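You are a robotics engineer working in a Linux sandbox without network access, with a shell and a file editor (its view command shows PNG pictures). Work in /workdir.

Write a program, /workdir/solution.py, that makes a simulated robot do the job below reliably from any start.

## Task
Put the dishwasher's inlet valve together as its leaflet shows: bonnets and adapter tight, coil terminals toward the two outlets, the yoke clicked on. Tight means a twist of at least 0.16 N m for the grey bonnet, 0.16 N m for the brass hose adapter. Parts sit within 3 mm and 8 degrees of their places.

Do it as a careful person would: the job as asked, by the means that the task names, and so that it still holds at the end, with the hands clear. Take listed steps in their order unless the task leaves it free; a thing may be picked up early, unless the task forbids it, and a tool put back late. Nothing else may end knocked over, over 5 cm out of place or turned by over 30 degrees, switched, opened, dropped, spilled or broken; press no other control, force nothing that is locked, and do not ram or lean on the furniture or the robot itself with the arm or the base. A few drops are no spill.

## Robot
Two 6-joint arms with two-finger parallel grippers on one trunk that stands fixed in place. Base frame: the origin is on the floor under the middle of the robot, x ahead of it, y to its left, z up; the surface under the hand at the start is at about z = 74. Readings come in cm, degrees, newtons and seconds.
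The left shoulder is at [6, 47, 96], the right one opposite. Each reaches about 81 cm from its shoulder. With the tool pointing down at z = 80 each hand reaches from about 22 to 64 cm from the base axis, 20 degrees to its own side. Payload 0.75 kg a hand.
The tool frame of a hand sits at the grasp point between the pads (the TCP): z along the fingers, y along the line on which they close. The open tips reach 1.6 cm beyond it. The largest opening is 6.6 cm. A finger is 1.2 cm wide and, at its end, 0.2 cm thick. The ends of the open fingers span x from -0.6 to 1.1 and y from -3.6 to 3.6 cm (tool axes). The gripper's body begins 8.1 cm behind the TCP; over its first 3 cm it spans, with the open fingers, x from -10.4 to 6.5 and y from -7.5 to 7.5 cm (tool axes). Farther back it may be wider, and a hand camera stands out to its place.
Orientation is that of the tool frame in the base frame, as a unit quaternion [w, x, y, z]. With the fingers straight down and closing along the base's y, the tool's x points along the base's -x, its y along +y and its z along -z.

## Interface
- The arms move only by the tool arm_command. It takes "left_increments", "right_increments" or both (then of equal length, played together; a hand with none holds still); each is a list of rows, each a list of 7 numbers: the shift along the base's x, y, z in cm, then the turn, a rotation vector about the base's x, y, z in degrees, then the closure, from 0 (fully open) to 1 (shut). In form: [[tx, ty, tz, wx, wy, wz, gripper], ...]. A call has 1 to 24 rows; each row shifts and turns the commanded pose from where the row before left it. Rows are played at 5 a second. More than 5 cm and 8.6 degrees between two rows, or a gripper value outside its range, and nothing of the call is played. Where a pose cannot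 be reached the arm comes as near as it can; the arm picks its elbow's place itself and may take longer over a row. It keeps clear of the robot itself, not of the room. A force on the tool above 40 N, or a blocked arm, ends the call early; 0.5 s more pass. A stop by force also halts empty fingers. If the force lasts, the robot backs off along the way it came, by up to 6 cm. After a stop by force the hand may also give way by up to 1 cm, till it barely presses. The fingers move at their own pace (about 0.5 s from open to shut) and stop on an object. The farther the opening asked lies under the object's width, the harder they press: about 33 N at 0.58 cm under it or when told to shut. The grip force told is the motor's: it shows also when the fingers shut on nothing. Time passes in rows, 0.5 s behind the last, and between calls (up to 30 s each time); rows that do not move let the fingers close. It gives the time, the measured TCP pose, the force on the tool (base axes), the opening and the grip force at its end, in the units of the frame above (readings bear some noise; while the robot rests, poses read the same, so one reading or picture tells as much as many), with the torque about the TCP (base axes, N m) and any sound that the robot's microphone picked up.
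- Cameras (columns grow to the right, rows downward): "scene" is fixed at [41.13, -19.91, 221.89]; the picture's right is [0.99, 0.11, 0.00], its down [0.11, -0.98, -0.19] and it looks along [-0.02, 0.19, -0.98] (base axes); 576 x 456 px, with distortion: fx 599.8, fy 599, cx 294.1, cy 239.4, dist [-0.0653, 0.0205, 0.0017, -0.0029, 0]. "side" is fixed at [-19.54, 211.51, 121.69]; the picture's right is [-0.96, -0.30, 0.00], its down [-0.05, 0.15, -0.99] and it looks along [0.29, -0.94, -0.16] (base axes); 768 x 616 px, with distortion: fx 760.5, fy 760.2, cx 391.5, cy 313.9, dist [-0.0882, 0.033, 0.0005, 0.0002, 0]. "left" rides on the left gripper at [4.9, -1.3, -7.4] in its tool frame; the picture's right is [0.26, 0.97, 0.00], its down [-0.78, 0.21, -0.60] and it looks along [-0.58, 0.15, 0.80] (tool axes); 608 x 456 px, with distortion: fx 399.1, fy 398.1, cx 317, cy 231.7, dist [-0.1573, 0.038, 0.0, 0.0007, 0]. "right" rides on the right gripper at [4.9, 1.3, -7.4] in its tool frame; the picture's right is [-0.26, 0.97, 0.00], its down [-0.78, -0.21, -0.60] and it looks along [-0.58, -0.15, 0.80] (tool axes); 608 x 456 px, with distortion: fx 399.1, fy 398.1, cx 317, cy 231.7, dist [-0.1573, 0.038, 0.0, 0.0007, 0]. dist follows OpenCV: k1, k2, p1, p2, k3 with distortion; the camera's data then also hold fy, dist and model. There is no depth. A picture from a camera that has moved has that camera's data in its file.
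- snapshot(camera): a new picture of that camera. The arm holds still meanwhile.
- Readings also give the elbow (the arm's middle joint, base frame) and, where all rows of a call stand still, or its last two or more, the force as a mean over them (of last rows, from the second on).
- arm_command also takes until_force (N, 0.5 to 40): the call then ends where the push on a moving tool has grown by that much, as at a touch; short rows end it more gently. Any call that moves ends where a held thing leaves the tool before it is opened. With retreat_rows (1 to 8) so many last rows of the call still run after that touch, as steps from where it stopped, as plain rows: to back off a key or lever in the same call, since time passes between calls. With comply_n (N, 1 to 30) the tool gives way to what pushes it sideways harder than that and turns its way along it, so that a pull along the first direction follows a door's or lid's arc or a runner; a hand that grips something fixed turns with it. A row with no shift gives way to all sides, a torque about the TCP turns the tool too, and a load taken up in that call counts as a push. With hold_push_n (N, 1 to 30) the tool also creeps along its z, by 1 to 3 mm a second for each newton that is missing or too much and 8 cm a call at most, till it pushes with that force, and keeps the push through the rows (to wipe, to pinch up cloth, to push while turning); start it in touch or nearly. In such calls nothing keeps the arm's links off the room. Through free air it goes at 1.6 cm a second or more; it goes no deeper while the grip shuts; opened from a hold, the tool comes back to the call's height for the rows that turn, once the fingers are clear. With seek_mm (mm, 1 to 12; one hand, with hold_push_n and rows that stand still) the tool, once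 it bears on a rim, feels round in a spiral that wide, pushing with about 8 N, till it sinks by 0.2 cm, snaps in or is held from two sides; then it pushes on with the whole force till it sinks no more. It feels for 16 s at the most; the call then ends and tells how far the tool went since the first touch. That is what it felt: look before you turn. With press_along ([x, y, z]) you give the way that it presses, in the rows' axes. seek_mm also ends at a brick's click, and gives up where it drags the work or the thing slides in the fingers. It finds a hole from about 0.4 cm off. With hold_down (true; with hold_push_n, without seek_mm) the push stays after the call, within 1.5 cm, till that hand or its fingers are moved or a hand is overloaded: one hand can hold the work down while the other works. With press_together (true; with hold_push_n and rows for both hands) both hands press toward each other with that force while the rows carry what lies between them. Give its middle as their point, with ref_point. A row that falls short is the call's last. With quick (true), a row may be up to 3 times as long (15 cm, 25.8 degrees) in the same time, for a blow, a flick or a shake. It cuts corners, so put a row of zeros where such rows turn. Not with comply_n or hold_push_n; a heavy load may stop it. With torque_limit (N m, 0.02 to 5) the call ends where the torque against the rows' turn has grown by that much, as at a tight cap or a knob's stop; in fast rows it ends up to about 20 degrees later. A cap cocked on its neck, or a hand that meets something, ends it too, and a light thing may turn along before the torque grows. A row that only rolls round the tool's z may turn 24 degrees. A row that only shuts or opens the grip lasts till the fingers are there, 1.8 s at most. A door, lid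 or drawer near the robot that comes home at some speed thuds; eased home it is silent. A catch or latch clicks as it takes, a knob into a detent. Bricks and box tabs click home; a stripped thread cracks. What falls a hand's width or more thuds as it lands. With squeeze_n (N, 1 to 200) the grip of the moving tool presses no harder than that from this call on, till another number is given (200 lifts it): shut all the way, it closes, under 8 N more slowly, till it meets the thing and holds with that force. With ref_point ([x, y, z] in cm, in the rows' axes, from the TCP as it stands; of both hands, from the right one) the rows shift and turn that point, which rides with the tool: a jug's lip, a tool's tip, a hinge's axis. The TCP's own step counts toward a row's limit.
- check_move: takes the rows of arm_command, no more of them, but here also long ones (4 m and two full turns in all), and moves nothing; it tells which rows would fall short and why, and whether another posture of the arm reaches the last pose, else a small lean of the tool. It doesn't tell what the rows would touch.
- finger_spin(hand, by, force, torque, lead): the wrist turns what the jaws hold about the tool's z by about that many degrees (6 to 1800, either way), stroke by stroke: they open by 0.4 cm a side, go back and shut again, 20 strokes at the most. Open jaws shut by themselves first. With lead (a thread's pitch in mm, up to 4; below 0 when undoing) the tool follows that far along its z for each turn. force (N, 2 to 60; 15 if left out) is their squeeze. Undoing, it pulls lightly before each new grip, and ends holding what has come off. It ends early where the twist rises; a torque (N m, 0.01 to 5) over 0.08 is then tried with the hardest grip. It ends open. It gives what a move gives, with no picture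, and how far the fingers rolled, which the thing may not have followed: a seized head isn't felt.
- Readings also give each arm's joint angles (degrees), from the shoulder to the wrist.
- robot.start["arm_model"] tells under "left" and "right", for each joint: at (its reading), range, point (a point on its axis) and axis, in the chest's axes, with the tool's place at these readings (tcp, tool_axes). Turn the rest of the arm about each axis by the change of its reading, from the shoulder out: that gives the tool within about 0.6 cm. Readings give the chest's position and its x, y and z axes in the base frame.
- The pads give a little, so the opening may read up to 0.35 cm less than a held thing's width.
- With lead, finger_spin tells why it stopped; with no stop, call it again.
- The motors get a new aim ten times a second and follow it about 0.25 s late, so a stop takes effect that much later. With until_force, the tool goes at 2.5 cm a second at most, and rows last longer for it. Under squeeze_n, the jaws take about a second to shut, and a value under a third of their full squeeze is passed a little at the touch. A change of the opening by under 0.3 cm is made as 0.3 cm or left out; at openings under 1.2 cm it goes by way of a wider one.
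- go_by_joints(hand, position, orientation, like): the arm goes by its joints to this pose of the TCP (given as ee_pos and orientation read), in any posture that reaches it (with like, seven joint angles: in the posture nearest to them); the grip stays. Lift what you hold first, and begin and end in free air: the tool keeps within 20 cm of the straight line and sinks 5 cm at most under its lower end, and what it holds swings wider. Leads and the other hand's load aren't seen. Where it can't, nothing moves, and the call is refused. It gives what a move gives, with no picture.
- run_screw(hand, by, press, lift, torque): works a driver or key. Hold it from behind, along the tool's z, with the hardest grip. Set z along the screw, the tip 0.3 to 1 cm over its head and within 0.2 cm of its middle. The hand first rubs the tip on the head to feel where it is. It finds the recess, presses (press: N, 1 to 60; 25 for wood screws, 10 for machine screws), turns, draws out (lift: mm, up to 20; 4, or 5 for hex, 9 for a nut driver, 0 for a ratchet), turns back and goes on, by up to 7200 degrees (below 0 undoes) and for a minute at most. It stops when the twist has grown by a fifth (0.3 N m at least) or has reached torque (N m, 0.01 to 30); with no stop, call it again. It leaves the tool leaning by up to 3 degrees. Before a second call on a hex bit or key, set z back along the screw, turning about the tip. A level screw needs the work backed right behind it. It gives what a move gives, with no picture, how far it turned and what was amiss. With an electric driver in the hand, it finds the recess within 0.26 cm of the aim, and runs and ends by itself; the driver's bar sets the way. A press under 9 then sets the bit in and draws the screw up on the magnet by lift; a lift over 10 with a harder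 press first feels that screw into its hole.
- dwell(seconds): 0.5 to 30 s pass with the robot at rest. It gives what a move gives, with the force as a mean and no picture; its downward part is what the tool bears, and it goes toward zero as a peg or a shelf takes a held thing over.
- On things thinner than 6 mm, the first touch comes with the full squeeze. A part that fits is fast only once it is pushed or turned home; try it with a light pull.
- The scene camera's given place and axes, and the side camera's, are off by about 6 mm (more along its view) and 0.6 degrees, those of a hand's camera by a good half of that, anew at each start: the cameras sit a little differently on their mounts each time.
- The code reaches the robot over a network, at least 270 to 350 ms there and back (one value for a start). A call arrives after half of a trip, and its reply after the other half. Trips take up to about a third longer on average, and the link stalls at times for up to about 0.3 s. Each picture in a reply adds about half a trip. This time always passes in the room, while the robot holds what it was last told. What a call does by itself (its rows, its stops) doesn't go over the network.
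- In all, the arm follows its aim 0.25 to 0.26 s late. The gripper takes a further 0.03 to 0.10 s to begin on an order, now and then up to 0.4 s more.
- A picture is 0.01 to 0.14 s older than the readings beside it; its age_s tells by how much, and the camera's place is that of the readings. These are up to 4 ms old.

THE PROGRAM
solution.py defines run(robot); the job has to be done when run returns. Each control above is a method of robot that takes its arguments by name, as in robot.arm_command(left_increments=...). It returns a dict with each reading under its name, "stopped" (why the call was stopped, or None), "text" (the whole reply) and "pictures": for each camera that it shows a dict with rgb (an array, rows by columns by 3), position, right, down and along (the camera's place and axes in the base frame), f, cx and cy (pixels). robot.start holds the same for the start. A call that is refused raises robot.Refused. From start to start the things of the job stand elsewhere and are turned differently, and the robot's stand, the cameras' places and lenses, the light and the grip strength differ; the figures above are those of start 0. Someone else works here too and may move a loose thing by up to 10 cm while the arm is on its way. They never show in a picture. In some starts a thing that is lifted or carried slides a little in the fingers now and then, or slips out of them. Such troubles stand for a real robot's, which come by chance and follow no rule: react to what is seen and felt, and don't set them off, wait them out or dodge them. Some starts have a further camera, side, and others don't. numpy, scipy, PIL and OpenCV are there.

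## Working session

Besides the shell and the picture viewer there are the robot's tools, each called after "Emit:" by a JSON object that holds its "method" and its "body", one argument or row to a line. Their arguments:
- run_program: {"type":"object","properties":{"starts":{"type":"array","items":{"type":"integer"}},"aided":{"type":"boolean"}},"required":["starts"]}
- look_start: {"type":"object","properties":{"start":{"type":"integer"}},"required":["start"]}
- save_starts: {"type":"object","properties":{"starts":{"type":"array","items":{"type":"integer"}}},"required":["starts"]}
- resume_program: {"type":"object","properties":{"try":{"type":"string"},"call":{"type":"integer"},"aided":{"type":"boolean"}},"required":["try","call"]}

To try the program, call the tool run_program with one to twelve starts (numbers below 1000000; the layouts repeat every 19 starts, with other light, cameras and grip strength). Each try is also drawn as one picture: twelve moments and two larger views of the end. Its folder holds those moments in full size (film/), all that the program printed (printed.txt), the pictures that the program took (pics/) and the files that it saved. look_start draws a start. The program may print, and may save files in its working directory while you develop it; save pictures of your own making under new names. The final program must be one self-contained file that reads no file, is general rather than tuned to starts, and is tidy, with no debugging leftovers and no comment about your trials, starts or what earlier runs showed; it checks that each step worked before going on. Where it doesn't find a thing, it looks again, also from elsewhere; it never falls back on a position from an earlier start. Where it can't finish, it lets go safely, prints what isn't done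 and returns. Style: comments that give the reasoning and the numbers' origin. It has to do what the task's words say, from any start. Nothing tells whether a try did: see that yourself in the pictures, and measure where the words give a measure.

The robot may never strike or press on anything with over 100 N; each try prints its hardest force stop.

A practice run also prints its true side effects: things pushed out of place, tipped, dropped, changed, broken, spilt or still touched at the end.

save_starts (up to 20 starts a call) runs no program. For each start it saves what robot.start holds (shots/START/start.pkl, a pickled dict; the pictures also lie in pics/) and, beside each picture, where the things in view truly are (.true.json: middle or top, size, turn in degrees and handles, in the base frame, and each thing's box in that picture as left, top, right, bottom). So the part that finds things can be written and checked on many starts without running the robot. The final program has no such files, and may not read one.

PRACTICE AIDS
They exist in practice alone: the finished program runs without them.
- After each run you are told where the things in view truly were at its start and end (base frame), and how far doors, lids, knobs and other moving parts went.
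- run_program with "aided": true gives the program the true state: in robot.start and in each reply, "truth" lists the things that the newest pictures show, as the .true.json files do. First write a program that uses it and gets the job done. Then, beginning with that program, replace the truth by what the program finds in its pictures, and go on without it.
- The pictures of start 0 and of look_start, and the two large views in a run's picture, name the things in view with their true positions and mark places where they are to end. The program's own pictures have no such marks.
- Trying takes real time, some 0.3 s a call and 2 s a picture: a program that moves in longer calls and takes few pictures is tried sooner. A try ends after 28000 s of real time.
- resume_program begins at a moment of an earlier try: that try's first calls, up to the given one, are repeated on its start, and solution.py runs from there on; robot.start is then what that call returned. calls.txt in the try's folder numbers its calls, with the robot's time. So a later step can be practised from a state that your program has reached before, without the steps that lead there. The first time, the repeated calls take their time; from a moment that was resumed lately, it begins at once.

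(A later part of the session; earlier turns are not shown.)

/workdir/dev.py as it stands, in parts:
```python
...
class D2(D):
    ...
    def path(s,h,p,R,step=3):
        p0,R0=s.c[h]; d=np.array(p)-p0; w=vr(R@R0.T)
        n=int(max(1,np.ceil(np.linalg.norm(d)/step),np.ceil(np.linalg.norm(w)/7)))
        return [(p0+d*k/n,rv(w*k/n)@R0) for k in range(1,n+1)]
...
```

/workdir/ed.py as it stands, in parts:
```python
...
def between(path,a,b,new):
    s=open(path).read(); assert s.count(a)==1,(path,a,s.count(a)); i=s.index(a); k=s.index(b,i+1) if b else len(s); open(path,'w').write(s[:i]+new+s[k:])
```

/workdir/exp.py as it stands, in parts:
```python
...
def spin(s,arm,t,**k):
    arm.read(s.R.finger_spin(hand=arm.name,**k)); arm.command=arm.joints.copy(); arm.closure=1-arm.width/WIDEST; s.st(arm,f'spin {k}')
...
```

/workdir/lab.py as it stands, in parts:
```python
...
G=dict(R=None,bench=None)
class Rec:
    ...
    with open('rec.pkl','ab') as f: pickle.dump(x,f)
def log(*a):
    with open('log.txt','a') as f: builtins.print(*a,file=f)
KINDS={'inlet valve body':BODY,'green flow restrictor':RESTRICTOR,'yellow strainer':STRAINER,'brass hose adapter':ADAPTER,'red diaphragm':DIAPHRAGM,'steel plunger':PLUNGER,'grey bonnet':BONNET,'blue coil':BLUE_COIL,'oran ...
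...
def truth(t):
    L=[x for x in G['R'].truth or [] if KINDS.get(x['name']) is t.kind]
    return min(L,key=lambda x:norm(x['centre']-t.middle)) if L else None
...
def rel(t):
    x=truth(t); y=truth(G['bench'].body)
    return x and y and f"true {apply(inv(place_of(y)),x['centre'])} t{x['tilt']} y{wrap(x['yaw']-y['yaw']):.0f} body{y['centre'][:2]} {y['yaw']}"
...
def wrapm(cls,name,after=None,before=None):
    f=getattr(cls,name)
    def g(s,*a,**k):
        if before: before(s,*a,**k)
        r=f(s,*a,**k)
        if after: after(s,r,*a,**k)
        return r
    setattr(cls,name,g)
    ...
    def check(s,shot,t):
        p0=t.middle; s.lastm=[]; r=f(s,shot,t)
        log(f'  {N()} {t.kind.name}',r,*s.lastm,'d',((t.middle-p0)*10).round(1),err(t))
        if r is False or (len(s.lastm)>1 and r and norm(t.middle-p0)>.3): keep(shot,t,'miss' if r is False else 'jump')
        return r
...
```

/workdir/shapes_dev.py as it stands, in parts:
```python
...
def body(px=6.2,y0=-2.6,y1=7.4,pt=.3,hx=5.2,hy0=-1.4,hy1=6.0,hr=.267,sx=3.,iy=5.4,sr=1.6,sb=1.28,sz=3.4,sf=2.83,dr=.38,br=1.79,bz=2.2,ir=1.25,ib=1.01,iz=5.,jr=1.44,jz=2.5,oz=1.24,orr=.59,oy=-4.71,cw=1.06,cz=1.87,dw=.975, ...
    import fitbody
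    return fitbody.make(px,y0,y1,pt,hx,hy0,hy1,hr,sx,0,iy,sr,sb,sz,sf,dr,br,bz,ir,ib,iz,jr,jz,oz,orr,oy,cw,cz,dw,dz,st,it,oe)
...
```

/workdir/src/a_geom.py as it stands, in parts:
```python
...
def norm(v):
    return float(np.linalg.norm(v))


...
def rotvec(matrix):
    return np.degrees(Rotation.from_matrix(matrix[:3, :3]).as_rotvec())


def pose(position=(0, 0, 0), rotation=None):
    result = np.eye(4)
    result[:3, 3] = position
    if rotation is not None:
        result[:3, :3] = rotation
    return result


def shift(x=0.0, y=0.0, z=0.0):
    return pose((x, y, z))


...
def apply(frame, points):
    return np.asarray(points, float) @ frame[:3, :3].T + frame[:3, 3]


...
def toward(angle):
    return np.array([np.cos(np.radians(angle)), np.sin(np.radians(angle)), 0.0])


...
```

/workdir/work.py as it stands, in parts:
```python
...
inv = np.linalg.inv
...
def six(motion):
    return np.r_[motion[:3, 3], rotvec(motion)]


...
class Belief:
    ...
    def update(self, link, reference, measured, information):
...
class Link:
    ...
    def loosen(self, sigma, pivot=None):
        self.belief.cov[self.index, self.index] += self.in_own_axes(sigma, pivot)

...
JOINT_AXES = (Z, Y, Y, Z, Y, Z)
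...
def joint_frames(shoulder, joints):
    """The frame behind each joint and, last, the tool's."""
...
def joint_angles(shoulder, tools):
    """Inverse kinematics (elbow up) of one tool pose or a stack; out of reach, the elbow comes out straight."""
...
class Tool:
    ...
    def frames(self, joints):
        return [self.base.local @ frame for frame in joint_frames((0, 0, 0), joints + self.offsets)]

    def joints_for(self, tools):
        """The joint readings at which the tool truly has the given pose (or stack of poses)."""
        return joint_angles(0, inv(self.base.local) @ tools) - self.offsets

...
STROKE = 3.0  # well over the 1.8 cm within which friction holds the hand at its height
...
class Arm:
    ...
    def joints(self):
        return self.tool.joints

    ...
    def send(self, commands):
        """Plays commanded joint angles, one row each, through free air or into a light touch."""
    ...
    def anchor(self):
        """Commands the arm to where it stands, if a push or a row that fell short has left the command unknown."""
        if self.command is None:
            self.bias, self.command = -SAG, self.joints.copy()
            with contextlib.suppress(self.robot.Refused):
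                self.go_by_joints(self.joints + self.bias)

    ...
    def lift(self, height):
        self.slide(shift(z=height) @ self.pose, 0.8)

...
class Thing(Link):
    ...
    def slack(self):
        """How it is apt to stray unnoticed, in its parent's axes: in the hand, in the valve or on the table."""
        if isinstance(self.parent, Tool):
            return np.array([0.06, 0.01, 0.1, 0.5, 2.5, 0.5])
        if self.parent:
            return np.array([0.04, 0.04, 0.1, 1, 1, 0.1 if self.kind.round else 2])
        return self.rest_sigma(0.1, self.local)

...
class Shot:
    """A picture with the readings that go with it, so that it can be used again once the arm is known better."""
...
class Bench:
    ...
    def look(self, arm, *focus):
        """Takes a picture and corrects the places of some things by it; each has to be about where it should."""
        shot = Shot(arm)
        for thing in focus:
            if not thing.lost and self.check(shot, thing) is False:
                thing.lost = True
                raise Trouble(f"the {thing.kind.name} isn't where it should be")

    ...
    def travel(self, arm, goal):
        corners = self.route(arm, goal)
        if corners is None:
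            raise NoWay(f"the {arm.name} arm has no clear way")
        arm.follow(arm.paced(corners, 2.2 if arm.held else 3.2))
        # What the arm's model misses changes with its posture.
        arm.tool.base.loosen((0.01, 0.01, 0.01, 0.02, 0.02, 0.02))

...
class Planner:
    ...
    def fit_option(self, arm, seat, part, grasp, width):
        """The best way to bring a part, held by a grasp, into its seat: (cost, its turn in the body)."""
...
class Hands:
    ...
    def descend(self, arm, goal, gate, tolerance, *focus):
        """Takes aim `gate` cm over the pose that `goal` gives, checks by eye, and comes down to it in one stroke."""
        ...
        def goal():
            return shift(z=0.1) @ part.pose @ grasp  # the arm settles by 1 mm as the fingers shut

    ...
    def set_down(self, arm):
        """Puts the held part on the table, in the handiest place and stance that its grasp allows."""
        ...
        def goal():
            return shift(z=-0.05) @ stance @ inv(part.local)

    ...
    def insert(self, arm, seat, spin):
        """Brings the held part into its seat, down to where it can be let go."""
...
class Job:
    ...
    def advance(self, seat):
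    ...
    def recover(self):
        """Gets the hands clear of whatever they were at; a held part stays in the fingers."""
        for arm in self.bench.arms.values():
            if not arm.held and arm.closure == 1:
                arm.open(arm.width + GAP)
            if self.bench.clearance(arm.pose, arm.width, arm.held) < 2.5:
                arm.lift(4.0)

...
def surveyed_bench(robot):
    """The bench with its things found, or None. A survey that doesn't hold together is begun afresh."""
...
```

```bash
cd /workdir; cat > exp3.py <<'E'
"""experiment: aiming variants and ways off the rim"""
from lab import *
import lab
def slopes(arm,point,js):
    fr=arm.tool.frames(arm.joints); tip=apply(fr[-1],point)
    return np.radians(np.transpose([np.cross(fr[j][:3,:3]@JOINT_AXES[j],tip-fr[j][:3,3]) for j in js]))
def stroke(self,depth=0.0,change=0.0,sway=False,roll=False):
    self.anchor()
    end=joint_frames(self.shoulder,self.command+change)[-1]
    swing_by=np.array([-1.1,-1.1,-0.5,0.0,0.2,0.2] if sway else [0.0])
    heights=[STROKE]*len(swing_by)+[*np.arange(0.2-depth,STROKE-0.1,0.4)[::-1],*[-depth]*3]
    commands=joint_angles(self.shoulder,np.array([shift(z=h)@end for h in heights]))
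    rise=np.linspace(self.command,commands[0],4)[1:]
    commands[:len(swing_by),0]+=swing_by
    if roll: commands[:6,3]-=np.linspace(1,0,6)
    self.send([*rise,*commands])
def aim(self,goal,tol,point,roll):
    for attempt in range(6):
        miss,askew=apply(goal,point)-apply(self.pose,point),norm(rotvec(goal@inv(self.pose)))
        if attempt and norm(miss[:2])<tol and abs(miss[2])<.1 and askew<1.5: return
        aside=abs(miss@toward(self.joints[0]+90))
        if aside>.2 or askew>1.5 or norm(miss)>.6:
            change=self.tool.joints_for(shift(z=.3*(norm(miss)>1))@(goal if askew>.7 else pose(miss)@self.pose))-self.joints
            stroke(self,0,change,True,roll)
        else:
            change=np.zeros(6); change[1:4]=np.linalg.solve(slopes(self,point,(1,2,3)),miss)*(1 if norm(miss)>.25 else .6)
            stroke(self,0,change,False,roll)
        log('      ',((apply(self.pose,point)-apply(goal,point))*10).round(1),end='')
def spiral(arm,point,centre,radius):
    J=np.linalg.inv(slopes(arm,point,(3,4))[:2]); c=[]
    for k in range(21):
        q=np.zeros(6); q[3:5]=J@(centre[:2]+radius*min(.3+k/16,1)*toward(45*k)[:2]); c.append(arm.command+q)
    q=np.zeros(6); q[3:5]=J@centre[:2]
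    arm.send(c+[arm.command+q]*3)
def main(robot):
    cv2.setNumThreads(1); R=Rec(robot); wrapm(Bench,'__init__',lambda s,*a:G.update(bench=s)); rng=np.random.default_rng(1)
    try:
        bench=surveyed_bench(R); job=Job(bench); body=bench.body; H=job.hands
        for seat,deep,count in ((job.steps[7],3.0,18),(job.steps[2],4.6,9)):
            for _ in range(12):
                arm=bench.carrier
                if arm and arm.held.kind is seat.kind and job.planner.body_is_handy:
                    bench.check(Shot(arm),arm.held); spin=job.planner.fit_option(arm,seat,arm.held,inv(arm.held.local),arm.width+.1)[1]
                    if spin is not None: break
                attempt(R,lambda:job.advance(seat)) or job.recover()
            part=arm.held
            def tool_at(h): return body.pose@shift(*seat.at,h)@spin@inv(part.local)
            def state():
                p=(inv(body.pose)@part.pose); return f'{((p[:2,3]-seat.at)*10).round(1)} z {p[2,3]:.2f} F {arm.force} | {rel(part)}'
            gate=seat.gates[-1]
            for trial in range(count):
                v=trial%3; n0=R.n
                bench.travel(arm,shift(*rng.normal(0,1.5,2),0)@tool_at(gate+STROKE+2)); bench.travel(arm,tool_at(gate+STROKE)); bench.look(arm,body,part)
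                if v==0: H.descend(arm,lambda:tool_at(deep),gate-deep,.035,body,part)
                else:
                    for a in range(4):
                        aim(arm,tool_at(gate),.06,part.local[:3,3],v==2); bench.look(arm,body,part)
                        miss=apply(body.pose,(*seat.at,gate))-part.pose[:3,3]
                        if norm(miss[:2])<.08: break
                    stroke(arm,gate-deep-miss[2],0,False,v==2); log('')
                log(f'T {seat.kind.name} v{v} calls {R.n-n0}',state())
                for radius in (.12,.2):
                    if (inv(body.pose)@part.pose)[2,3]<deep+.3: break
                    spiral(arm,part.local[:3,3],apply(body.pose,(*seat.at,0))-part.pose[:3,3],radius)
                    log(f'   S{radius}',state())
                arm.lift(4.0); p0=part.local.copy(); bench.look(arm,body,part); log('   in hand',six(inv(p0)@part.local),rel(part),truth(body)['centre'][2])
            H.set_down(arm)
    except Exception: log(traceback.format_exc()); builtins.print(traceback.format_exc()[-900:])
    builtins.print('calls',R.n)
E
sed -i 's/^def log(\*a):/def log(*a,**k):/; s/builtins.print(\*a,file=f)/builtins.print(*a,file=f,**k)/' lab.py
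cat > solution.py <<'E'
import os; os.environ['OPENBLAS_NUM_THREADS']='1'
import sys; sys.path.insert(0,'/workdir')
from exp3 import main as run
E
python3 -c "import exp3"
```

```text
(no output)
```

Emit:
{"method": "run_program", "body": {
  "starts": [10,18,27,25],
  "aided": true
}}

```text
start 10: the program ran to its end; ended at 437 s after 155 calls; force stops 0; side effects: bonnet1 is still touched; picture: runs/040_start10/film.png
truly, at the start (base frame, cm): inlet valve body middle [43.7, 18.4, 76.5], turned -93.0 degrees; red diaphragm middle [51.7, 1.9, 74.8], turned 60.0 degrees; steel plunger middle [55.6, 6.1, 76.0], turned 74.0 degrees; blue coil middle [31.9, -13.9, 75.5], turned -100.0 degrees; red diaphragm middle [32.0, 20.3, 74.8], turned 101.0 degrees; steel plunger middle [27.9, 26.9, 76.0], turned -25.0 degrees; orange coil middle [32.1, -1.7, 75.5], turned -63.0 degrees; green flow restrictor middle [33.8, 13.6, 74.6], turned -18.0 degrees; yellow strainer middle [38.3, 0.4, 75.0], turned -166.0 degrees; grey bonnet middle [55.1, 17.6, 75.7], turned 123.0 degrees; grey bonnet middle [56.3, 32.6, 75.7], turned 80.0 degrees; black yoke middle [53.4, -13.4, 75.0], turned -163.0 degrees; brass hose adapter middle [45.8, 3.2, 75.9], turned -98.0 degrees; brown starter box inner wall middle [41.1, -21.8, 74.1], turned to 0.0 degrees (shut 90.0, open 0.0); brown starter box wall top middle [41.1, -24.3, 74.1], turned to -0.0 degrees (shut 90.0, open 0.0); brown starter box front wall middle [41.1, -26.9, 74.1], turned to -0.0 degrees (shut 90.0, open 0.0)
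truly, at the end (base frame, cm): inlet valve body middle [43.3, 18.9, 80.0], turned -97.0 degrees; red diaphragm middle [51.7, 1.9, 74.8], turned 60.0 degrees; steel plunger middle [55.6, 6.1, 76.0], turned 74.0 degrees; blue coil middle [31.9, -13.9, 75.5], turned -100.0 degrees; red diaphragm middle [32.0, 20.3, 74.8], turned 101.0 degrees; steel plunger middle [27.9, 26.9, 76.0], turned -25.0 degrees; orange coil middle [32.1, -1.7, 75.5], turned -63.0 degrees; green flow restrictor middle [33.8, 13.6, 74.6], turned -18.0 degrees; yellow strainer middle [38.3, 0.4, 75.0], turned -166.0 degrees; grey bonnet middle [55.1, 17.6, 75.7], turned 123.0 degrees; grey bonnet middle [42.4, 21.7, 84.0], turned -95.0 degrees; black yoke middle [53.4, -13.4, 75.0], turned -163.0 degrees; brass hose adapter middle [45.8, 3.2, 75.9], turned -98.0 degrees; plunger block middle [46.9, 33.8, 74.8], turned -118.0 degrees; brown starter box right lid wing middle [30.7, -54.9, 74.1], turned to 0.0 degrees (shut 90.0, open 0.0); brown starter box right back ear middle [29.7, -45.7, 74.1], turned to 0.0 degrees (shut 90.0, open 0.0)
truly, parts that move: brown starter box inner wall turns from 90 (shut) to 0 (open) degrees: 0 at the start, 0 to 0 on the way, 0 at the end; brown starter box wall top turns from 90 (shut) to 0 (open) degrees: -0 at the start, -0 to -0 on the way, -0 at the end; brown starter box front wall turns from 90 (shut) to 0 (open) degrees: -0 at the start, -0 to -0 on the way, -0 at the end; brown starter box right back ear turns from 90 (shut) to 0 (open) degrees: 0 at the start, 0 to 0 on the way, 0 at the end; brown starter box right lid wing turns from 90 (shut) to 0 (open) degrees: 0 at the start, 0 to 0 on the way, 0 at the end; brown starter box back wall turns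 from 90 (shut) to 0 (open) degrees: -0 at the start, -0 to -0 on the way, -0 at the end; brown starter box right front ear turns from 90 (shut) to 0 (open) degrees: -0 at the start, -0 to -0 on the way, -0 at the end; brown starter box right side turns from 90 (shut) to 0 (open) degrees: 0 at the start, 0 to 0 on the way, 0 at the end
Traceback (most recent call last):
  File "/workdir/exp3.py", line 66, in main
    arm.lift(4.0); p0=part.local.copy(); bench.look(arm,body,part); log('   in hand',six(inv(p0)@part.local),rel(part),truth(body)['centre'][2])
                                         ~~~~~~~~~~^^^^^^^^^^^^^^^
  File "/workdir/work.py", line 1257, in look
    raise Trouble(f"the {thing.kind.name} isn't where it should be")
work.Trouble: the valve body isn't where it should be

calls 155

start 18: the program ran to its end; ended at 494 s after 170 calls; force stops 0; side effects: bonnet1 is still touched; picture: runs/040_start18/film.png
truly, at the start (base frame, cm): inlet valve body middle [45.2, 14.0, 76.5], turned -90.0 degrees; red diaphragm middle [53.0, 36.2, 74.8], turned -5.0 degrees; steel plunger middle [29.8, 31.7, 76.0], turned 168.0 degrees; blue coil middle [41.3, -2.6, 75.5], turned 100.0 degrees; red diaphragm middle [34.7, 10.6, 74.8], turned -118.0 degrees; steel plunger middle [45.7, 23.5, 76.0], turned -141.0 degrees; orange coil middle [28.4, 18.3, 75.5], turned 159.0 degrees; green flow restrictor middle [53.3, -7.3, 74.6], turned -69.0 degrees; yellow strainer middle [27.8, 9.0, 75.0], turned -100.0 degrees; grey bonnet middle [58.4, 14.6, 75.7], turned 37.0 degrees; grey bonnet middle [51.1, 25.9, 75.7], turned 120.0 degrees; black yoke middle [32.6, -8.3, 75.0], turned 54.0 degrees; brass hose adapter middle [33.5, -16.8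, 75.9], turned 170.0 degrees; brown starter box inner wall middle [41.1, -21.8, 74.1], turned to 0.0 degrees (shut 90.0, open 0.0); brown starter box wall top middle [41.1, -24.3, 74.1], turned to -0.0 degrees (shut 90.0, open 0.0); brown starter box right front ear middle [29.7, -26.6, 74.1], turned to -0.0 degrees (shut 90.0, open 0.0)
truly, at the end (base frame, cm): inlet valve body middle [45.1, 14.2, 80.3], turned -90.0 degrees; red diaphragm middle [53.0, 36.2, 74.8], turned -5.0 degrees; steel plunger middle [29.8, 31.7, 76.0], turned 168.0 degrees; blue coil middle [41.3, -2.6, 75.5], turned 100.0 degrees; red diaphragm middle [34.7, 10.6, 74.8], turned -118.0 degrees; steel plunger middle [45.7, 23.5, 76.0], turned -141.0 degrees; orange coil middle [28.4, 18.3, 75.5], turned 159.0 degrees; green flow restrictor middle [53.3, -7.3, 74.6], turned -69.0 degrees; yellow strainer middle [27.8, 9.0, 75.0], turned -100.0 degrees; grey bonnet middle [58.4, 14.6, 75.7], turned 37.0 degrees; grey bonnet middle [43.8, 17.2, 84.0], turned -144.0 degrees; black yoke middle [32.6, -8.3, 75.0], turned 54.0 degrees; brass hose adapter middle [33.5, -16.8, 75.9], turned 170.0 degrees; plunger block middle [42.5, 31.5, 74.8], turned -95.0 degrees; brown starter box right lid wing middle [30.7, -54.9, 74.1], turned to 0.0 degrees (shut 90.0, open 0.0); brown starter box right back ear middle [29.7, -45.7, 74.1], turned to 0.0 degrees (shut 90.0, open 0.0)
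truly, parts that move: brown starter box inner wall turns from 90 (shut) to 0 (open) degrees: 0 at the start, 0 to 0 on the way, 0 at the end; brown starter box wall top turns from 90 (shut) to 0 (open) degrees: -0 at the start, -0 to -0 on the way, -0 at the end; brown starter box right front ear turns from 90 (shut) to 0 (open) degrees: -0 at the start, -0 to -0 on the way, -0 at the end; brown starter box right back ear turns from 90 (shut) to 0 (open) degrees: 0 at the start, 0 to 0 on the way, 0 at the end; brown starter box right lid wing turns from 90 (shut) to 0 (open) degrees: 0 at the start, 0 to 0 on the way, 0 at the end; brown starter box back wall turns from 90 (shut) to 0 (open) degrees: -0 at the start, -0 to -0 on the way, -0 at the end; brown starter box right side turns from 90 (shut) to 0 (open) degrees: 0 at the start, 0 to 0 on the way, 0 at the end; brown starter box left front ear turns from 90 (shut) to 0 (open) degrees: -0 at the start, -0 to -0 on the way, -0 at the end
Traceback (most recent call last):
  File "/workdir/exp3.py", line 66, in main
    arm.lift(4.0); p0=part.local.copy(); bench.look(arm,body,part); log('   in hand',six(inv(p0)@part.local),rel(part),truth(body)['centre'][2])
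                                         ~~~~~~~~~~^^^^^^^^^^^^^^^
  File "/workdir/work.py", line 1257, in look
    raise Trouble(f"the {thing.kind.name} isn't where it should be")
work.Trouble: the valve body isn't where it should be

calls 170

start 27: the program ran to its end; ended at 570 s after 196 calls; force stops 0; side effects: bonnet1 is still touched; picture: runs/040_start27/film.png
truly, at the start (base frame, cm): inlet valve body middle [51.2, 8.8, 76.5], turned 4.0 degrees; red diaphragm middle [60.6, 31.8, 74.8], turned 97.0 degrees; steel plunger middle [33.8, 27.2, 76.0], turned -24.0 degrees; blue coil middle [35.7, -16.5, 75.5], turned -55.0 degrees; red diaphragm middle [48.8, 19.7, 74.8], turned -27.0 degrees; steel plunger middle [28.1, 14.6, 76.0], turned 43.0 degrees; orange coil middle [53.4, -10.5, 75.5], turned 126.0 degrees; green flow restrictor middle [38.6, 17.2, 74.6], turned -140.0 degrees; yellow strainer middle [38.7, -10.7, 75.0], turned 111.0 degrees; grey bonnet middle [58.6, 25.0, 75.7], turned 97.0 degrees; grey bonnet middle [50.8, 27.1, 75.7], turned -161.0 degrees; black yoke middle [54.6, -18.8, 75.0], turned -30.0 degrees; brass hose adapter middle [38.6, -5.5, 75.9], turned 14.0 degrees; brown starter box inner wall middle [41.1, -26.8, 74.1], turned to 0.0 degrees (shut 90.0, open 0.0); plunger block middle [44.3, 27.1, 74.8], turned -93.0 degrees; brown starter box wall top middle [41.1, -29.3, 74.1], turned to -0.0 degrees (shut 90.0, open 0.0)
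truly, at the end (base frame, cm): inlet valve body middle [36.4, 7.3, 80.2], turned 4.0 degrees; red diaphragm middle [60.6, 31.8, 74.8], turned 97.0 degrees; steel plunger middle [33.8, 27.2, 76.0], turned -24.0 degrees; blue coil middle [35.7, -16.5, 75.5], turned -55.0 degrees; red diaphragm middle [48.8, 19.7, 74.8], turned -27.0 degrees; steel plunger middle [28.1, 14.6, 76.0], turned 43.0 degrees; orange coil middle [53.4, -10.5, 75.5], turned 126.0 degrees; green flow restrictor middle [38.6, 17.2, 74.6], turned -140.0 degrees; yellow strainer middle [38.7, -10.7, 75.0], turned 111.0 degrees; grey bonnet middle [58.6, 25.0, 75.7], turned 97.0 degrees; grey bonnet middle [33.5, 5.8, 83.9], turned -52.0 degrees; black yoke middle [54.6, -18.8, 75.0], turned -30.0 degrees; brass hose adapter middle [38.6, -5.5, 75.9], turned 14.0 degrees; plunger block middle [44.3, 27.1, 74.8], turned -93.0 degrees; brown starter box right back ear middle [29.7, -50.7, 74.1], turned to 0.0 degrees (shut 90.0, open 0.0); brown starter box right lid wing middle [30.7, -59.9, 74.1], turned to 0.0 degrees (shut 90.0, open 0.0)
truly, parts that move: brown starter box inner wall turns from 90 (shut) to 0 (open) degrees: 0 at the start, 0 to 0 on the way, 0 at the end; brown starter box wall top turns from 90 (shut) to 0 (open) degrees: -0 at the start, -0 to -0 on the way, -0 at the end; brown starter box right front ear turns from 90 (shut) to 0 (open) degrees: -0 at the start, -0 to -0 on the way, -0 at the end; brown starter box right back ear turns from 90 (shut) to 0 (open) degrees: 0 at the start, 0 to 0 on the way, 0 at the end; brown starter box right side turns from 90 (shut) to 0 (open) degrees: 0 at the start, 0 to 0 on the way, 0 at the end; brown starter box back wall turns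 from 90 (shut) to 0 (open) degrees: -0 at the start, -0 to -0 on the way, -0 at the end; brown starter box front wall turns from 90 (shut) to 0 (open) degrees: -0 at the start, -0 to -0 on the way, -0 at the end; brown starter box left front ear turns from 90 (shut) to 0 (open) degrees: -0 at the start, -0 to -0 on the way, -0 at the end
Traceback (most recent call last):
  File "/workdir/exp3.py", line 66, in main
    arm.lift(4.0); p0=part.local.copy(); bench.look(arm,body,part); log('   in hand',six(inv(p0)@part.local),rel(part),truth(body)['centre'][2])
                                         ~~~~~~~~~~^^^^^^^^^^^^^^^
  File "/workdir/work.py", line 1257, in look
    raise Trouble(f"the {thing.kind.name} isn't where it should be")
work.Trouble: the valve body isn't where it should be

calls 196

start 25: the program ran to its end; ended at 667 s after 233 calls; force stops 0; side effects: bonnet1 is still touched; picture: runs/040_start25/film.png
truly, at the start (base frame, cm): inlet valve body middle [54.7, 2.6, 76.5], turned 2.0 degrees; red diaphragm middle [59.0, 17.7, 74.8], turned 56.0 degrees; steel plunger middle [55.0, 37.6, 76.0], turned 25.0 degrees; blue coil middle [30.5, -12.8, 75.5], turned 110.0 degrees; red diaphragm middle [57.6, 32.4, 74.8], turned 16.0 degrees; steel plunger middle [43.8, 12.8, 76.0], turned -105.0 degrees; orange coil middle [40.3, 1.1, 75.5], turned 15.0 degrees; green flow restrictor middle [39.2, 21.3, 74.6], turned 78.0 degrees; yellow strainer middle [34.8, 20.8, 75.0], turned 87.0 degrees; grey bonnet middle [32.3, 6.0, 75.7], turned 5.0 degrees; grey bonnet middle [43.9, 33.3, 75.7], turned -97.0 degrees; black yoke middle [58.5, -12.6, 75.0], turned 140.0 degrees; brass hose adapter middle [52.6, 15.8, 75.9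], turned 3.0 degrees; plunger block middle [35.9, 28.7, 74.8], turned -109.0 degrees; brown starter box right front ear middle [29.7, -26.7, 74.1], turned to -0.0 degrees (shut 90.0, open 0.0); brown starter box inner wall middle [41.1, -21.8, 74.1], turned to 0.0 degrees (shut 90.0, open 0.0)
truly, at the end (base frame, cm): inlet valve body middle [35.3, -9.3, 80.0], turned -2.0 degrees; red diaphragm middle [59.0, 17.7, 74.8], turned 56.0 degrees; steel plunger middle [55.0, 37.6, 76.0], turned 25.0 degrees; blue coil middle [32.7, 11.6, 75.5], turned 150.0 degrees; red diaphragm middle [57.6, 32.4, 74.8], turned 16.0 degrees; steel plunger middle [43.8, 12.8, 76.0], turned -105.0 degrees; orange coil middle [50.9, 25.5, 75.5], turned 59.0 degrees; green flow restrictor middle [39.2, 21.3, 74.6], turned 78.0 degrees; yellow strainer middle [34.8, 20.8, 75.0], turned 87.0 degrees; grey bonnet middle [32.3, 6.0, 75.7], turned 5.0 degrees; grey bonnet middle [32.6, -10.4, 84.0], turned -86.0 degrees; black yoke middle [58.5, -12.6, 75.0], turned 140.0 degrees; brass hose adapter middle [52.6, 15.8, 75.9], turned 3.0 degrees; brown starter box inner wall middle [41.1, -21.8, 74.1], turned to 0.0 degrees (shut 90.0, open 0.0); brown starter box wall top middle [41.1, -24.3, 74.1], turned to -0.0 degrees (shut 90.0, open 0.0); brown starter box right front ear middle [29.7, -26.7, 74.1], turned to -0.0 degrees (shut 90.0, open 0.0)
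truly, parts that move: brown starter box right front ear turns from 90 (shut) to 0 (open) degrees: -0 at the start, -0 to -0 on the way, -0 at the end; brown starter box inner wall turns from 90 (shut) to 0 (open) degrees: 0 at the start, 0 to 0 on the way, 0 at the end; brown starter box right lid wing turns from 90 (shut) to 0 (open) degrees: 0 at the start, 0 to 0 on the way, 0 at the end; brown starter box right back ear turns from 90 (shut) to 0 (open) degrees: 0 at the start, 0 to 0 on the way, 0 at the end; brown starter box back wall turns from 90 (shut) to 0 (open) degrees: -0 at the start, -0 to -0 on the way, -0 at the end; brown starter box wall top turns from 90 (shut) to 0 (open) degrees: -0 at the start, -0 to -0 on the way, -0 at the end; brown starter box front wall turns from 90 (shut) to 0 (open) degrees: -0 at the start, -0 to -0 on the way, -0 at the end; brown starter box right side turns from 90 (shut) to 0 (open) degrees: 0 at the start, 0 to 0 on the way, 0 at the end
Traceback (most recent call last):
  File "/workdir/exp3.py", line 66, in main
    arm.lift(4.0); p0=part.local.copy(); bench.look(arm,body,part); log('   in hand',six(inv(p0)@part.local),rel(part),truth(body)['centre'][2])
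                                         ~~~~~~~~~~^^^^^^^^^^^^^^^
  File "/workdir/work.py", line 1257, in look
    raise Trouble(f"the {thing.kind.name} isn't where it should be")
work.Trouble: the valve body isn't where it should be

calls 233
```

```bash
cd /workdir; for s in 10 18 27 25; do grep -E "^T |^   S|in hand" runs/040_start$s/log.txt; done
```

```text
T bonnet v0 calls 10 [0.  0.4] z 3.12 F [ 1.  -0.7  7. ] | true [-3.01 -0.06  6.2 ] t0 y2 body[43.8, 18.4] -94.0
    arm.lift(4.0); p0=part.local.copy(); bench.look(arm,body,part); log('   in hand',six(inv(p0)@part.local),rel(part),truth(body)['centre'][2])
T bonnet v0 calls 15 [-0.8 -0.5] z 3.14 F [ 0.3 -0.7  5.1] | true [-3.    0.05  6.2 ] t0 y-54 body[45.2, 14.1] -90.0
    arm.lift(4.0); p0=part.local.copy(); bench.look(arm,body,part); log('   in hand',six(inv(p0)@part.local),rel(part),truth(body)['centre'][2])
T bonnet v0 calls 11 [ 1.1 -0.5] z 3.17 F [ 0.8 -1.2  7.1] | true [-3.    0.06  6.2 ] t0 y-56 body[36.6, 7.2] 4.0
    arm.lift(4.0); p0=part.local.copy(); bench.look(arm,body,part); log('   in hand',six(inv(p0)@part.local),rel(part),truth(body)['centre'][2])
T bonnet v0 calls 13 [-0.1 -0.1] z 3.06 F [0.7 0.7 7.4] | true [-2.95 -0.05  6.2 ] t0 y-85 body[35.7, -8.8] 2.0
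    arm.lift(4.0); p0=part.local.copy(); bench.look(arm,body,part); log('   in hand',six(inv(p0)@part.local),rel(part),truth(body)['centre'][2])
```

```bash
cd /workdir; python3 - <<'E'
from ed import *
between('exp3.py',"        for seat,deep,count in","    except Exception",'''        for seat in (job.steps[3],job.steps[5]):
            for _ in range(14):
                if not seat.done: attempt(R,lambda:job.advance(seat)) or job.recover()
        for seat,deep,count in ((job.steps[7],3.0,15),(job.steps[2],4.6,6)):
            for _ in range(12):
                arm=bench.carrier
                if arm and arm.held.kind is seat.kind and job.planner.body_is_handy:
                    bench.check(Shot(arm),arm.held); spin=job.planner.fit_option(arm,seat,arm.held,inv(arm.held.local),arm.width+.1)[1]
                    if spin is not None: break
                attempt(R,lambda:job.advance(seat)) or job.recover()
            part=arm.held
            def tool_at(h): return body.pose@shift(*seat.at,h)@spin@inv(part.local)
            spin=min(part.kind.spins,key=lambda s:abs(arm.tool.joints_for(body.pose@shift(*seat.at,5)@s@inv(part.local))[5]-60))
            def state():
                p=(inv(body.pose)@part.pose); return f'{((p[:2,3]-seat.at)*10).round(1)} z {p[2,3]:.2f} F {arm.force} | {rel(part)}'
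            gate=seat.gates[-1]
            for trial in range(count):
                v=trial%3; n0=R.n
                bench.travel(arm,shift(*rng.normal(0,1.5,2),0)@tool_at(seat.gates[0]+STROKE)); bench.travel(arm,tool_at(seat.gates[0]+STROKE)); bench.look(arm,body,part)
                if len(seat.gates)>1: H.descend(arm,lambda:tool_at(gate),seat.gates[0]-gate,.1,body,part); n0=R.n
                if v==0: H.descend(arm,lambda:tool_at(deep),gate-deep,.035,body,part)
                else:
                    for a in range(4):
                        aim(arm,tool_at(gate),.06,part.local[:3,3],v==2); bench.look(arm,body,part)
                        miss=apply(body.pose,(*seat.at,gate))-part.pose[:3,3]
                        if norm(miss[:2])<.08: break
                    stroke(arm,gate-deep-miss[2],0,False,v==2); log('')
                log(f'T {seat.kind.name} v{v} calls {R.n-n0}',state())
                for radius in (.12,.2):
                    if (inv(body.pose)@part.pose)[2,3]<deep+.3: break
                    spiral(arm,part.local[:3,3],apply(body.pose,(*seat.at,0))-part.pose[:3,3],radius)
                    log(f'   S{radius}',state())
                if (inv(body.pose)@part.pose)[2,3]<deep+.36:
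                    q=arm.command.copy(); up=joint_angles(arm.shoulder,shift(z=1.2)@joint_frames(arm.shoulder,q)[-1])
                    arm.send([q+(up-q)*min(k/8,1)-np.r_[0,0,0,0,0,8*k] for k in range(1,24)]); log('   back',state())
                arm.lift(6.0); p0=part.local.copy(); body.loosen((.2,.2,0,0,0,2)); part.loosen(part.slack())
                bench.look(arm,body,part); log('   in hand',six(inv(p0)@part.local),truth(body)['centre'][2])
            H.set_down(arm)
''')
E
grep -n "except Exception" exp3.py; cat ed.py; python3 -c "import exp3"
```

```text
77:    except Exception: log(traceback.format_exc()); builtins.print(traceback.format_exc()[-900:])
def sub(path,a,b):
    s=open(path).read(); assert s.count(a)==1,(path,a,s.count(a)); open(path,'w').write(s.replace(a,b))
def between(path,a,b,new):
    s=open(path).read(); assert s.count(a)==1,(path,a,s.count(a)); i=s.index(a); k=s.index(b,i+1) if b else len(s); open(path,'w').write(s[:i]+new+s[k:])
```

Emit:
{"method": "run_program", "body": {
  "starts": [10,18,27,25],
  "aided": true
}}

```text
start 10: the program ran to its end; ended at 717 s after 249 calls; force stops 0; side effects: bonnet1 is still touched; picture: runs/041_start10/film.png
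truly, at the start (base frame, cm): inlet valve body middle [43.7, 18.4, 76.5], turned -93.0 degrees; red diaphragm middle [51.7, 1.9, 74.8], turned 60.0 degrees; steel plunger middle [55.6, 6.1, 76.0], turned 74.0 degrees; blue coil middle [31.9, -13.9, 75.5], turned -100.0 degrees; red diaphragm middle [32.0, 20.3, 74.8], turned 101.0 degrees; steel plunger middle [27.9, 26.9, 76.0], turned -25.0 degrees; orange coil middle [32.1, -1.7, 75.5], turned -63.0 degrees; green flow restrictor middle [33.8, 13.6, 74.6], turned -18.0 degrees; yellow strainer middle [38.3, 0.4, 75.0], turned -166.0 degrees; grey bonnet middle [55.1, 17.6, 75.7], turned 123.0 degrees; grey bonnet middle [56.3, 32.6, 75.7], turned 80.0 degrees; black yoke middle [53.4, -13.4, 75.0], turned -163.0 degrees; brass hose adapter middle [45.8, 3.2, 75.9], turned -98.0 degrees; brown starter box inner wall middle [41.1, -21.8, 74.1], turned to 0.0 degrees (shut 90.0, open 0.0); brown starter box wall top middle [41.1, -24.3, 74.1], turned to -0.0 degrees (shut 90.0, open 0.0); brown starter box front wall middle [41.1, -26.9, 74.1], turned to -0.0 degrees (shut 90.0, open 0.0)
truly, at the end (base frame, cm): inlet valve body middle [39.9, 24.7, 76.5], turned 93.0 degrees; red diaphragm middle [51.7, 1.9, 74.8], turned 60.0 degrees; steel plunger middle [55.6, 6.1, 76.0], turned 74.0 degrees; blue coil middle [31.9, -13.9, 75.5], turned -100.0 degrees; red diaphragm middle [41.4, 21.8, 77.6], turned -56.0 degrees; steel plunger middle [41.4, 21.8, 79.6], turned 177.0 degrees; orange coil middle [32.1, -1.7, 75.5], turned -63.0 degrees; green flow restrictor middle [33.8, 13.6, 74.6], turned -18.0 degrees; yellow strainer middle [38.3, 0.4, 75.0], turned -166.0 degrees; grey bonnet middle [55.2, 17.7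, 75.7], turned 116.0 degrees; grey bonnet middle [41.5, 21.7, 86.3], turned 56.0 degrees; black yoke middle [53.4, -13.4, 75.0], turned -163.0 degrees; brass hose adapter middle [45.8, 3.2, 75.9], turned -98.0 degrees; plunger block middle [45.3, 36.8, 74.8], turned -153.0 degrees; brown starter box right lid wing middle [30.7, -54.9, 74.1], turned to 0.0 degrees (shut 90.0, open 0.0); brown starter box right back ear middle [29.7, -45.7, 74.1], turned to 0.0 degrees (shut 90.0, open 0.0)
truly, parts that move: brown starter box inner wall turns from 90 (shut) to 0 (open) degrees: 0 at the start, 0 to 0 on the way, 0 at the end; brown starter box wall top turns from 90 (shut) to 0 (open) degrees: -0 at the start, -0 to -0 on the way, -0 at the end; brown starter box front wall turns from 90 (shut) to 0 (open) degrees: -0 at the start, -0 to -0 on the way, -0 at the end; brown starter box right back ear turns from 90 (shut) to 0 (open) degrees: 0 at the start, 0 to 0 on the way, 0 at the end; brown starter box right lid wing turns from 90 (shut) to 0 (open) degrees: 0 at the start, 0 to 0 on the way, 0 at the end; brown starter box back wall turns from 90 (shut) to 0 (open) degrees: -0 at the start, -0 to -0 on the way, -0 at the end; brown starter box right front ear turns from 90 (shut) to 0 (open) degrees: -0 at the start, -0 to -0 on the way, -0 at the end; brown starter box right side turns from 90 (shut) to 0 (open) degrees: 0 at the start, 0 to 0 on the way, 0 at the end
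Traceback (most recent call last):
  File "/workdir/exp3.py", line 75, in main
    bench.look(arm,body,part); log('   in hand',six(inv(p0)@part.local),truth(body)['centre'][2])
    ~~~~~~~~~~^^^^^^^^^^^^^^^
  File "/workdir/work.py", line 1257, in look
    raise Trouble(f"the {thing.kind.name} isn't where it should be")
work.Trouble: the valve body isn't where it should be

calls 249

start 18: the program ran to its end; ended at 732 s after 247 calls; force stops 0; side effects: bonnet1 is still touched; picture: runs/041_start18/film.png
truly, at the start (base frame, cm): inlet valve body middle [45.2, 14.0, 76.5], turned -90.0 degrees; red diaphragm middle [53.0, 36.2, 74.8], turned -5.0 degrees; steel plunger middle [29.8, 31.7, 76.0], turned 168.0 degrees; blue coil middle [41.3, -2.6, 75.5], turned 100.0 degrees; red diaphragm middle [34.7, 10.6, 74.8], turned -118.0 degrees; steel plunger middle [45.7, 23.5, 76.0], turned -141.0 degrees; orange coil middle [28.4, 18.3, 75.5], turned 159.0 degrees; green flow restrictor middle [53.3, -7.3, 74.6], turned -69.0 degrees; yellow strainer middle [27.8, 9.0, 75.0], turned -100.0 degrees; grey bonnet middle [58.4, 14.6, 75.7], turned 37.0 degrees; grey bonnet middle [51.1, 25.9, 75.7], turned 120.0 degrees; black yoke middle [32.6, -8.3, 75.0], turned 54.0 degrees; brass hose adapter middle [33.5, -16.8, 75.9], turned 170.0 degrees; brown starter box inner wall middle [41.1, -21.8, 74.1], turned to 0.0 degrees (shut 90.0, open 0.0); brown starter box wall top middle [41.1, -24.3, 74.1], turned to -0.0 degrees (shut 90.0, open 0.0); brown starter box right front ear middle [29.7, -26.6, 74.1], turned to -0.0 degrees (shut 90.0, open 0.0)
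truly, at the end (base frame, cm): inlet valve body middle [42.0, 20.4, 76.5], turned 90.0 degrees; red diaphragm middle [53.0, 36.2, 74.8], turned -5.0 degrees; steel plunger middle [29.8, 31.7, 76.0], turned 168.0 degrees; blue coil middle [41.3, -2.6, 75.5], turned 100.0 degrees; red diaphragm middle [43.3, 17.4, 77.6], turned 73.0 degrees; steel plunger middle [43.3, 17.4, 79.6], turned 43.0 degrees; orange coil middle [28.4, 18.3, 75.5], turned 159.0 degrees; green flow restrictor middle [53.3, -7.3, 74.6], turned -69.0 degrees; yellow strainer middle [27.8, 9.0, 75.0], turned -100.0 degrees; grey bonnet middle [58.4, 14.6, 75.7], turned 37.0 degrees; grey bonnet middle [43.5, 17.4, 86.4], turned -126.0 degrees; black yoke middle [32.6, -8.3, 75.0], turned 54.0 degrees; brass hose adapter middle [33.5, -16.8, 75.9], turned 170.0 degrees; plunger block middle [40.3, 32.8, 74.8], turned -124.0 degrees; brown starter box right lid wing middle [30.7, -54.9, 74.1], turned to 0.0 degrees (shut 90.0, open 0.0); brown starter box right back ear middle [29.7, -45.7, 74.1], turned to 0.0 degrees (shut 90.0, open 0.0)
truly, parts that move: brown starter box inner wall turns from 90 (shut) to 0 (open) degrees: 0 at the start, 0 to 0 on the way, 0 at the end; brown starter box wall top turns from 90 (shut) to 0 (open) degrees: -0 at the start, -0 to -0 on the way, -0 at the end; brown starter box right front ear turns from 90 (shut) to 0 (open) degrees: -0 at the start, -0 to -0 on the way, -0 at the end; brown starter box right back ear turns from 90 (shut) to 0 (open) degrees: 0 at the start, 0 to 0 on the way, 0 at the end; brown starter box right lid wing turns from 90 (shut) to 0 (open) degrees: 0 at the start, 0 to 0 on the way, 0 at the end; brown starter box back wall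 turns from 90 (shut) to 0 (open) degrees: -0 at the start, -0 to -0 on the way, -0 at the end; brown starter box right side turns from 90 (shut) to 0 (open) degrees: 0 at the start, 0 to 0 on the way, 0 at the end; brown starter box front wall turns from 90 (shut) to 0 (open) degrees: -0 at the start, -0 to -0 on the way, -0 at the end
Traceback (most recent call last):
  File "/workdir/exp3.py", line 75, in main
    bench.look(arm,body,part); log('   in hand',six(inv(p0)@part.local),truth(body)['centre'][2])
    ~~~~~~~~~~^^^^^^^^^^^^^^^
  File "/workdir/work.py", line 1257, in look
    raise Trouble(f"the {thing.kind.name} isn't where it should be")
work.Trouble: the valve body isn't where it should be

calls 247

start 27: the program ran to its end; ended at 666 s after 232 calls; force stops 0; side effects: bonnet0 is still touched; picture: runs/041_start27/film.png
truly, at the start (base frame, cm): inlet valve body middle [51.2, 8.8, 76.5], turned 4.0 degrees; red diaphragm middle [60.6, 31.8, 74.8], turned 97.0 degrees; steel plunger middle [33.8, 27.2, 76.0], turned -24.0 degrees; blue coil middle [35.7, -16.5, 75.5], turned -55.0 degrees; red diaphragm middle [48.8, 19.7, 74.8], turned -27.0 degrees; steel plunger middle [28.1, 14.6, 76.0], turned 43.0 degrees; orange coil middle [53.4, -10.5, 75.5], turned 126.0 degrees; green flow restrictor middle [38.6, 17.2, 74.6], turned -140.0 degrees; yellow strainer middle [38.7, -10.7, 75.0], turned 111.0 degrees; grey bonnet middle [58.6, 25.0, 75.7], turned 97.0 degrees; grey bonnet middle [50.8, 27.1, 75.7], turned -161.0 degrees; black yoke middle [54.6, -18.8, 75.0], turned -30.0 degrees; brass hose adapter middle [38.6, -5.5, 75.9], turned 14.0 degrees; brown starter box inner wall middle [41.1, -26.8, 74.1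], turned to 0.0 degrees (shut 90.0, open 0.0); plunger block middle [44.3, 27.1, 74.8], turned -93.0 degrees; brown starter box wall top middle [41.1, -29.3, 74.1], turned to -0.0 degrees (shut 90.0, open 0.0)
truly, at the end (base frame, cm): inlet valve body middle [30.2, 4.8, 76.5], turned -177.0 degrees; red diaphragm middle [60.6, 31.8, 74.8], turned 97.0 degrees; steel plunger middle [33.8, 27.2, 76.0], turned -24.0 degrees; blue coil middle [35.7, -16.5, 75.5], turned -55.0 degrees; red diaphragm middle [33.1, 6.2, 77.6], turned 131.0 degrees; steel plunger middle [33.1, 6.3, 79.6], turned -133.0 degrees; orange coil middle [53.4, -10.5, 75.5], turned 126.0 degrees; green flow restrictor middle [38.0, 18.2, 74.6], turned -153.0 degrees; yellow strainer middle [41.8, -16.1, 75.0], turned 114.0 degrees; grey bonnet middle [33.1, 6.2, 86.4], turned -161.0 degrees; grey bonnet middle [50.8, 27.1, 75.7], turned -161.0 degrees; black yoke middle [54.6, -18.8, 75.0], turned -30.0 degrees; brass hose adapter middle [38.6, -5.5, 75.9], turned 14.0 degrees; plunger block middle [44.3, 27.1, 74.8], turned -93.0 degrees; brown starter box right back ear middle [29.7, -50.7, 74.1], turned to 0.0 degrees (shut 90.0, open 0.0); brown starter box right lid wing middle [30.7, -59.9, 74.1], turned to 0.0 degrees (shut 90.0, open 0.0)
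truly, parts that move: brown starter box inner wall turns from 90 (shut) to 0 (open) degrees: 0 at the start, 0 to 0 on the way, 0 at the end; brown starter box wall top turns from 90 (shut) to 0 (open) degrees: -0 at the start, -0 to -0 on the way, -0 at the end; brown starter box right front ear turns from 90 (shut) to 0 (open) degrees: -0 at the start, -0 to -0 on the way, -0 at the end; brown starter box right back ear turns from 90 (shut) to 0 (open) degrees: 0 at the start, 0 to 0 on the way, 0 at the end; brown starter box right side turns from 90 (shut) to 0 (open) degrees: 0 at the start, 0 to 0 on the way, 0 at the end; brown starter box back wall turns from 90 (shut) to 0 (open) degrees: -0 at the start, -0 to -0 on the way, -0 at the end; brown starter box front wall turns from 90 (shut) to 0 (open) degrees: -0 at the start, -0 to -0 on the way, -0 at the end; brown starter box left front ear turns from 90 (shut) to 0 (open) degrees: -0 at the start, -0 to -0 on the way, -0 at the end
Traceback (most recent call last):
  File "/workdir/exp3.py", line 75, in main
    bench.look(arm,body,part); log('   in hand',six(inv(p0)@part.local),truth(body)['centre'][2])
    ~~~~~~~~~~^^^^^^^^^^^^^^^
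  File "/workdir/work.py", line 1257, in look
    raise Trouble(f"the {thing.kind.name} isn't where it should be")
work.Trouble: the valve body isn't where it should be

calls 232

start 25: the program ran to its end; ended at 799 s after 282 calls; force stops 0; side effects: bonnet1 is still touched; picture: runs/041_start25/film.png
truly, at the start (base frame, cm): inlet valve body middle [54.7, 2.6, 76.5], turned 2.0 degrees; red diaphragm middle [59.0, 17.7, 74.8], turned 56.0 degrees; steel plunger middle [55.0, 37.6, 76.0], turned 25.0 degrees; blue coil middle [30.5, -12.8, 75.5], turned 110.0 degrees; red diaphragm middle [57.6, 32.4, 74.8], turned 16.0 degrees; steel plunger middle [43.8, 12.8, 76.0], turned -105.0 degrees; orange coil middle [40.3, 1.1, 75.5], turned 15.0 degrees; green flow restrictor middle [39.2, 21.3, 74.6], turned 78.0 degrees; yellow strainer middle [34.8, 20.8, 75.0], turned 87.0 degrees; grey bonnet middle [32.3, 6.0, 75.7], turned 5.0 degrees; grey bonnet middle [43.9, 33.3, 75.7], turned -97.0 degrees; black yoke middle [58.5, -12.6, 75.0], turned 140.0 degrees; brass hose adapter middle [52.6, 15.8, 75.9], turned 3.0 degrees; plunger block middle [35.9, 28.7, 74.8], turned -109.0 degrees; brown starter box right front ear middle [29.7, -26.7, 74.1], turned to -0.0 degrees (shut 90.0, open 0.0); brown starter box inner wall middle [41.1, -21.8, 74.1], turned to 0.0 degrees (shut 90.0, open 0.0)
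truly, at the end (base frame, cm): inlet valve body middle [29.2, -12.7, 82.4], turned -176.0 degrees; red diaphragm middle [59.0, 17.7, 74.8], turned 56.0 degrees; steel plunger middle [55.0, 37.6, 76.0], turned 25.0 degrees; blue coil middle [32.8, 11.5, 75.5], turned 150.0 degrees; red diaphragm middle [32.2, -11.1, 83.4], turned 155.0 degrees; steel plunger middle [36.9, -6.4, 74.6], turned 85.0 degrees; orange coil middle [51.0, 25.5, 75.5], turned 59.0 degrees; green flow restrictor middle [39.2, 21.3, 74.6], turned 78.0 degrees; yellow strainer middle [34.8, 20.8, 75.0], turned 87.0 degrees; grey bonnet middle [32.3, 6.0, 75.7], turned 5.0 degrees; grey bonnet middle [32.1, -11.0, 86.0], turned -119.0 degrees; black yoke middle [58.5, -12.6, 75.0], turned 140.0 degrees; brass hose adapter middle [52.6, 15.8, 75.9], turned 3.0 degrees; brown starter box inner wall middle [41.1, -21.8, 74.1], turned to 0.0 degrees (shut 90.0, open 0.0); brown starter box right front ear middle [29.7, -26.7, 74.1], turned to -0.0 degrees (shut 90.0, open 0.0); brown starter box wall top middle [41.1, -24.3, 74.1], turned to -0.0 degrees (shut 90.0, open 0.0)
truly, parts that move: brown starter box right front ear turns from 90 (shut) to 0 (open) degrees: -0 at the start, -0 to -0 on the way, -0 at the end; brown starter box inner wall turns from 90 (shut) to 0 (open) degrees: 0 at the start, 0 to 0 on the way, 0 at the end; brown starter box right lid wing turns from 90 (shut) to 0 (open) degrees: 0 at the start, 0 to 0 on the way, 0 at the end; brown starter box right back ear turns from 90 (shut) to 0 (open) degrees: 0 at the start, 0 to 0 on the way, 0 at the end; brown starter box back wall turns from 90 (shut) to 0 (open) degrees: -0 at the start, -0 to -0 on the way, -0 at the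 end; brown starter box wall top turns from 90 (shut) to 0 (open) degrees: -0 at the start, -0 to -0 on the way, -0 at the end; brown starter box front wall turns from 90 (shut) to 0 (open) degrees: -0 at the start, -0 to -0 on the way, -0 at the end; brown starter box right side turns from 90 (shut) to 0 (open) degrees: 0 at the start, 0 to 0 on the way, 0 at the end
Traceback (most recent call last):
  File "/workdir/exp3.py", line 75, in main
    bench.look(arm,body,part); log('   in hand',six(inv(p0)@part.local),truth(body)['centre'][2])
    ~~~~~~~~~~^^^^^^^^^^^^^^^
  File "/workdir/work.py", line 1257, in look
    raise Trouble(f"the {thing.kind.name} isn't where it should be")
work.Trouble: the valve body isn't where it should be

calls 282
```

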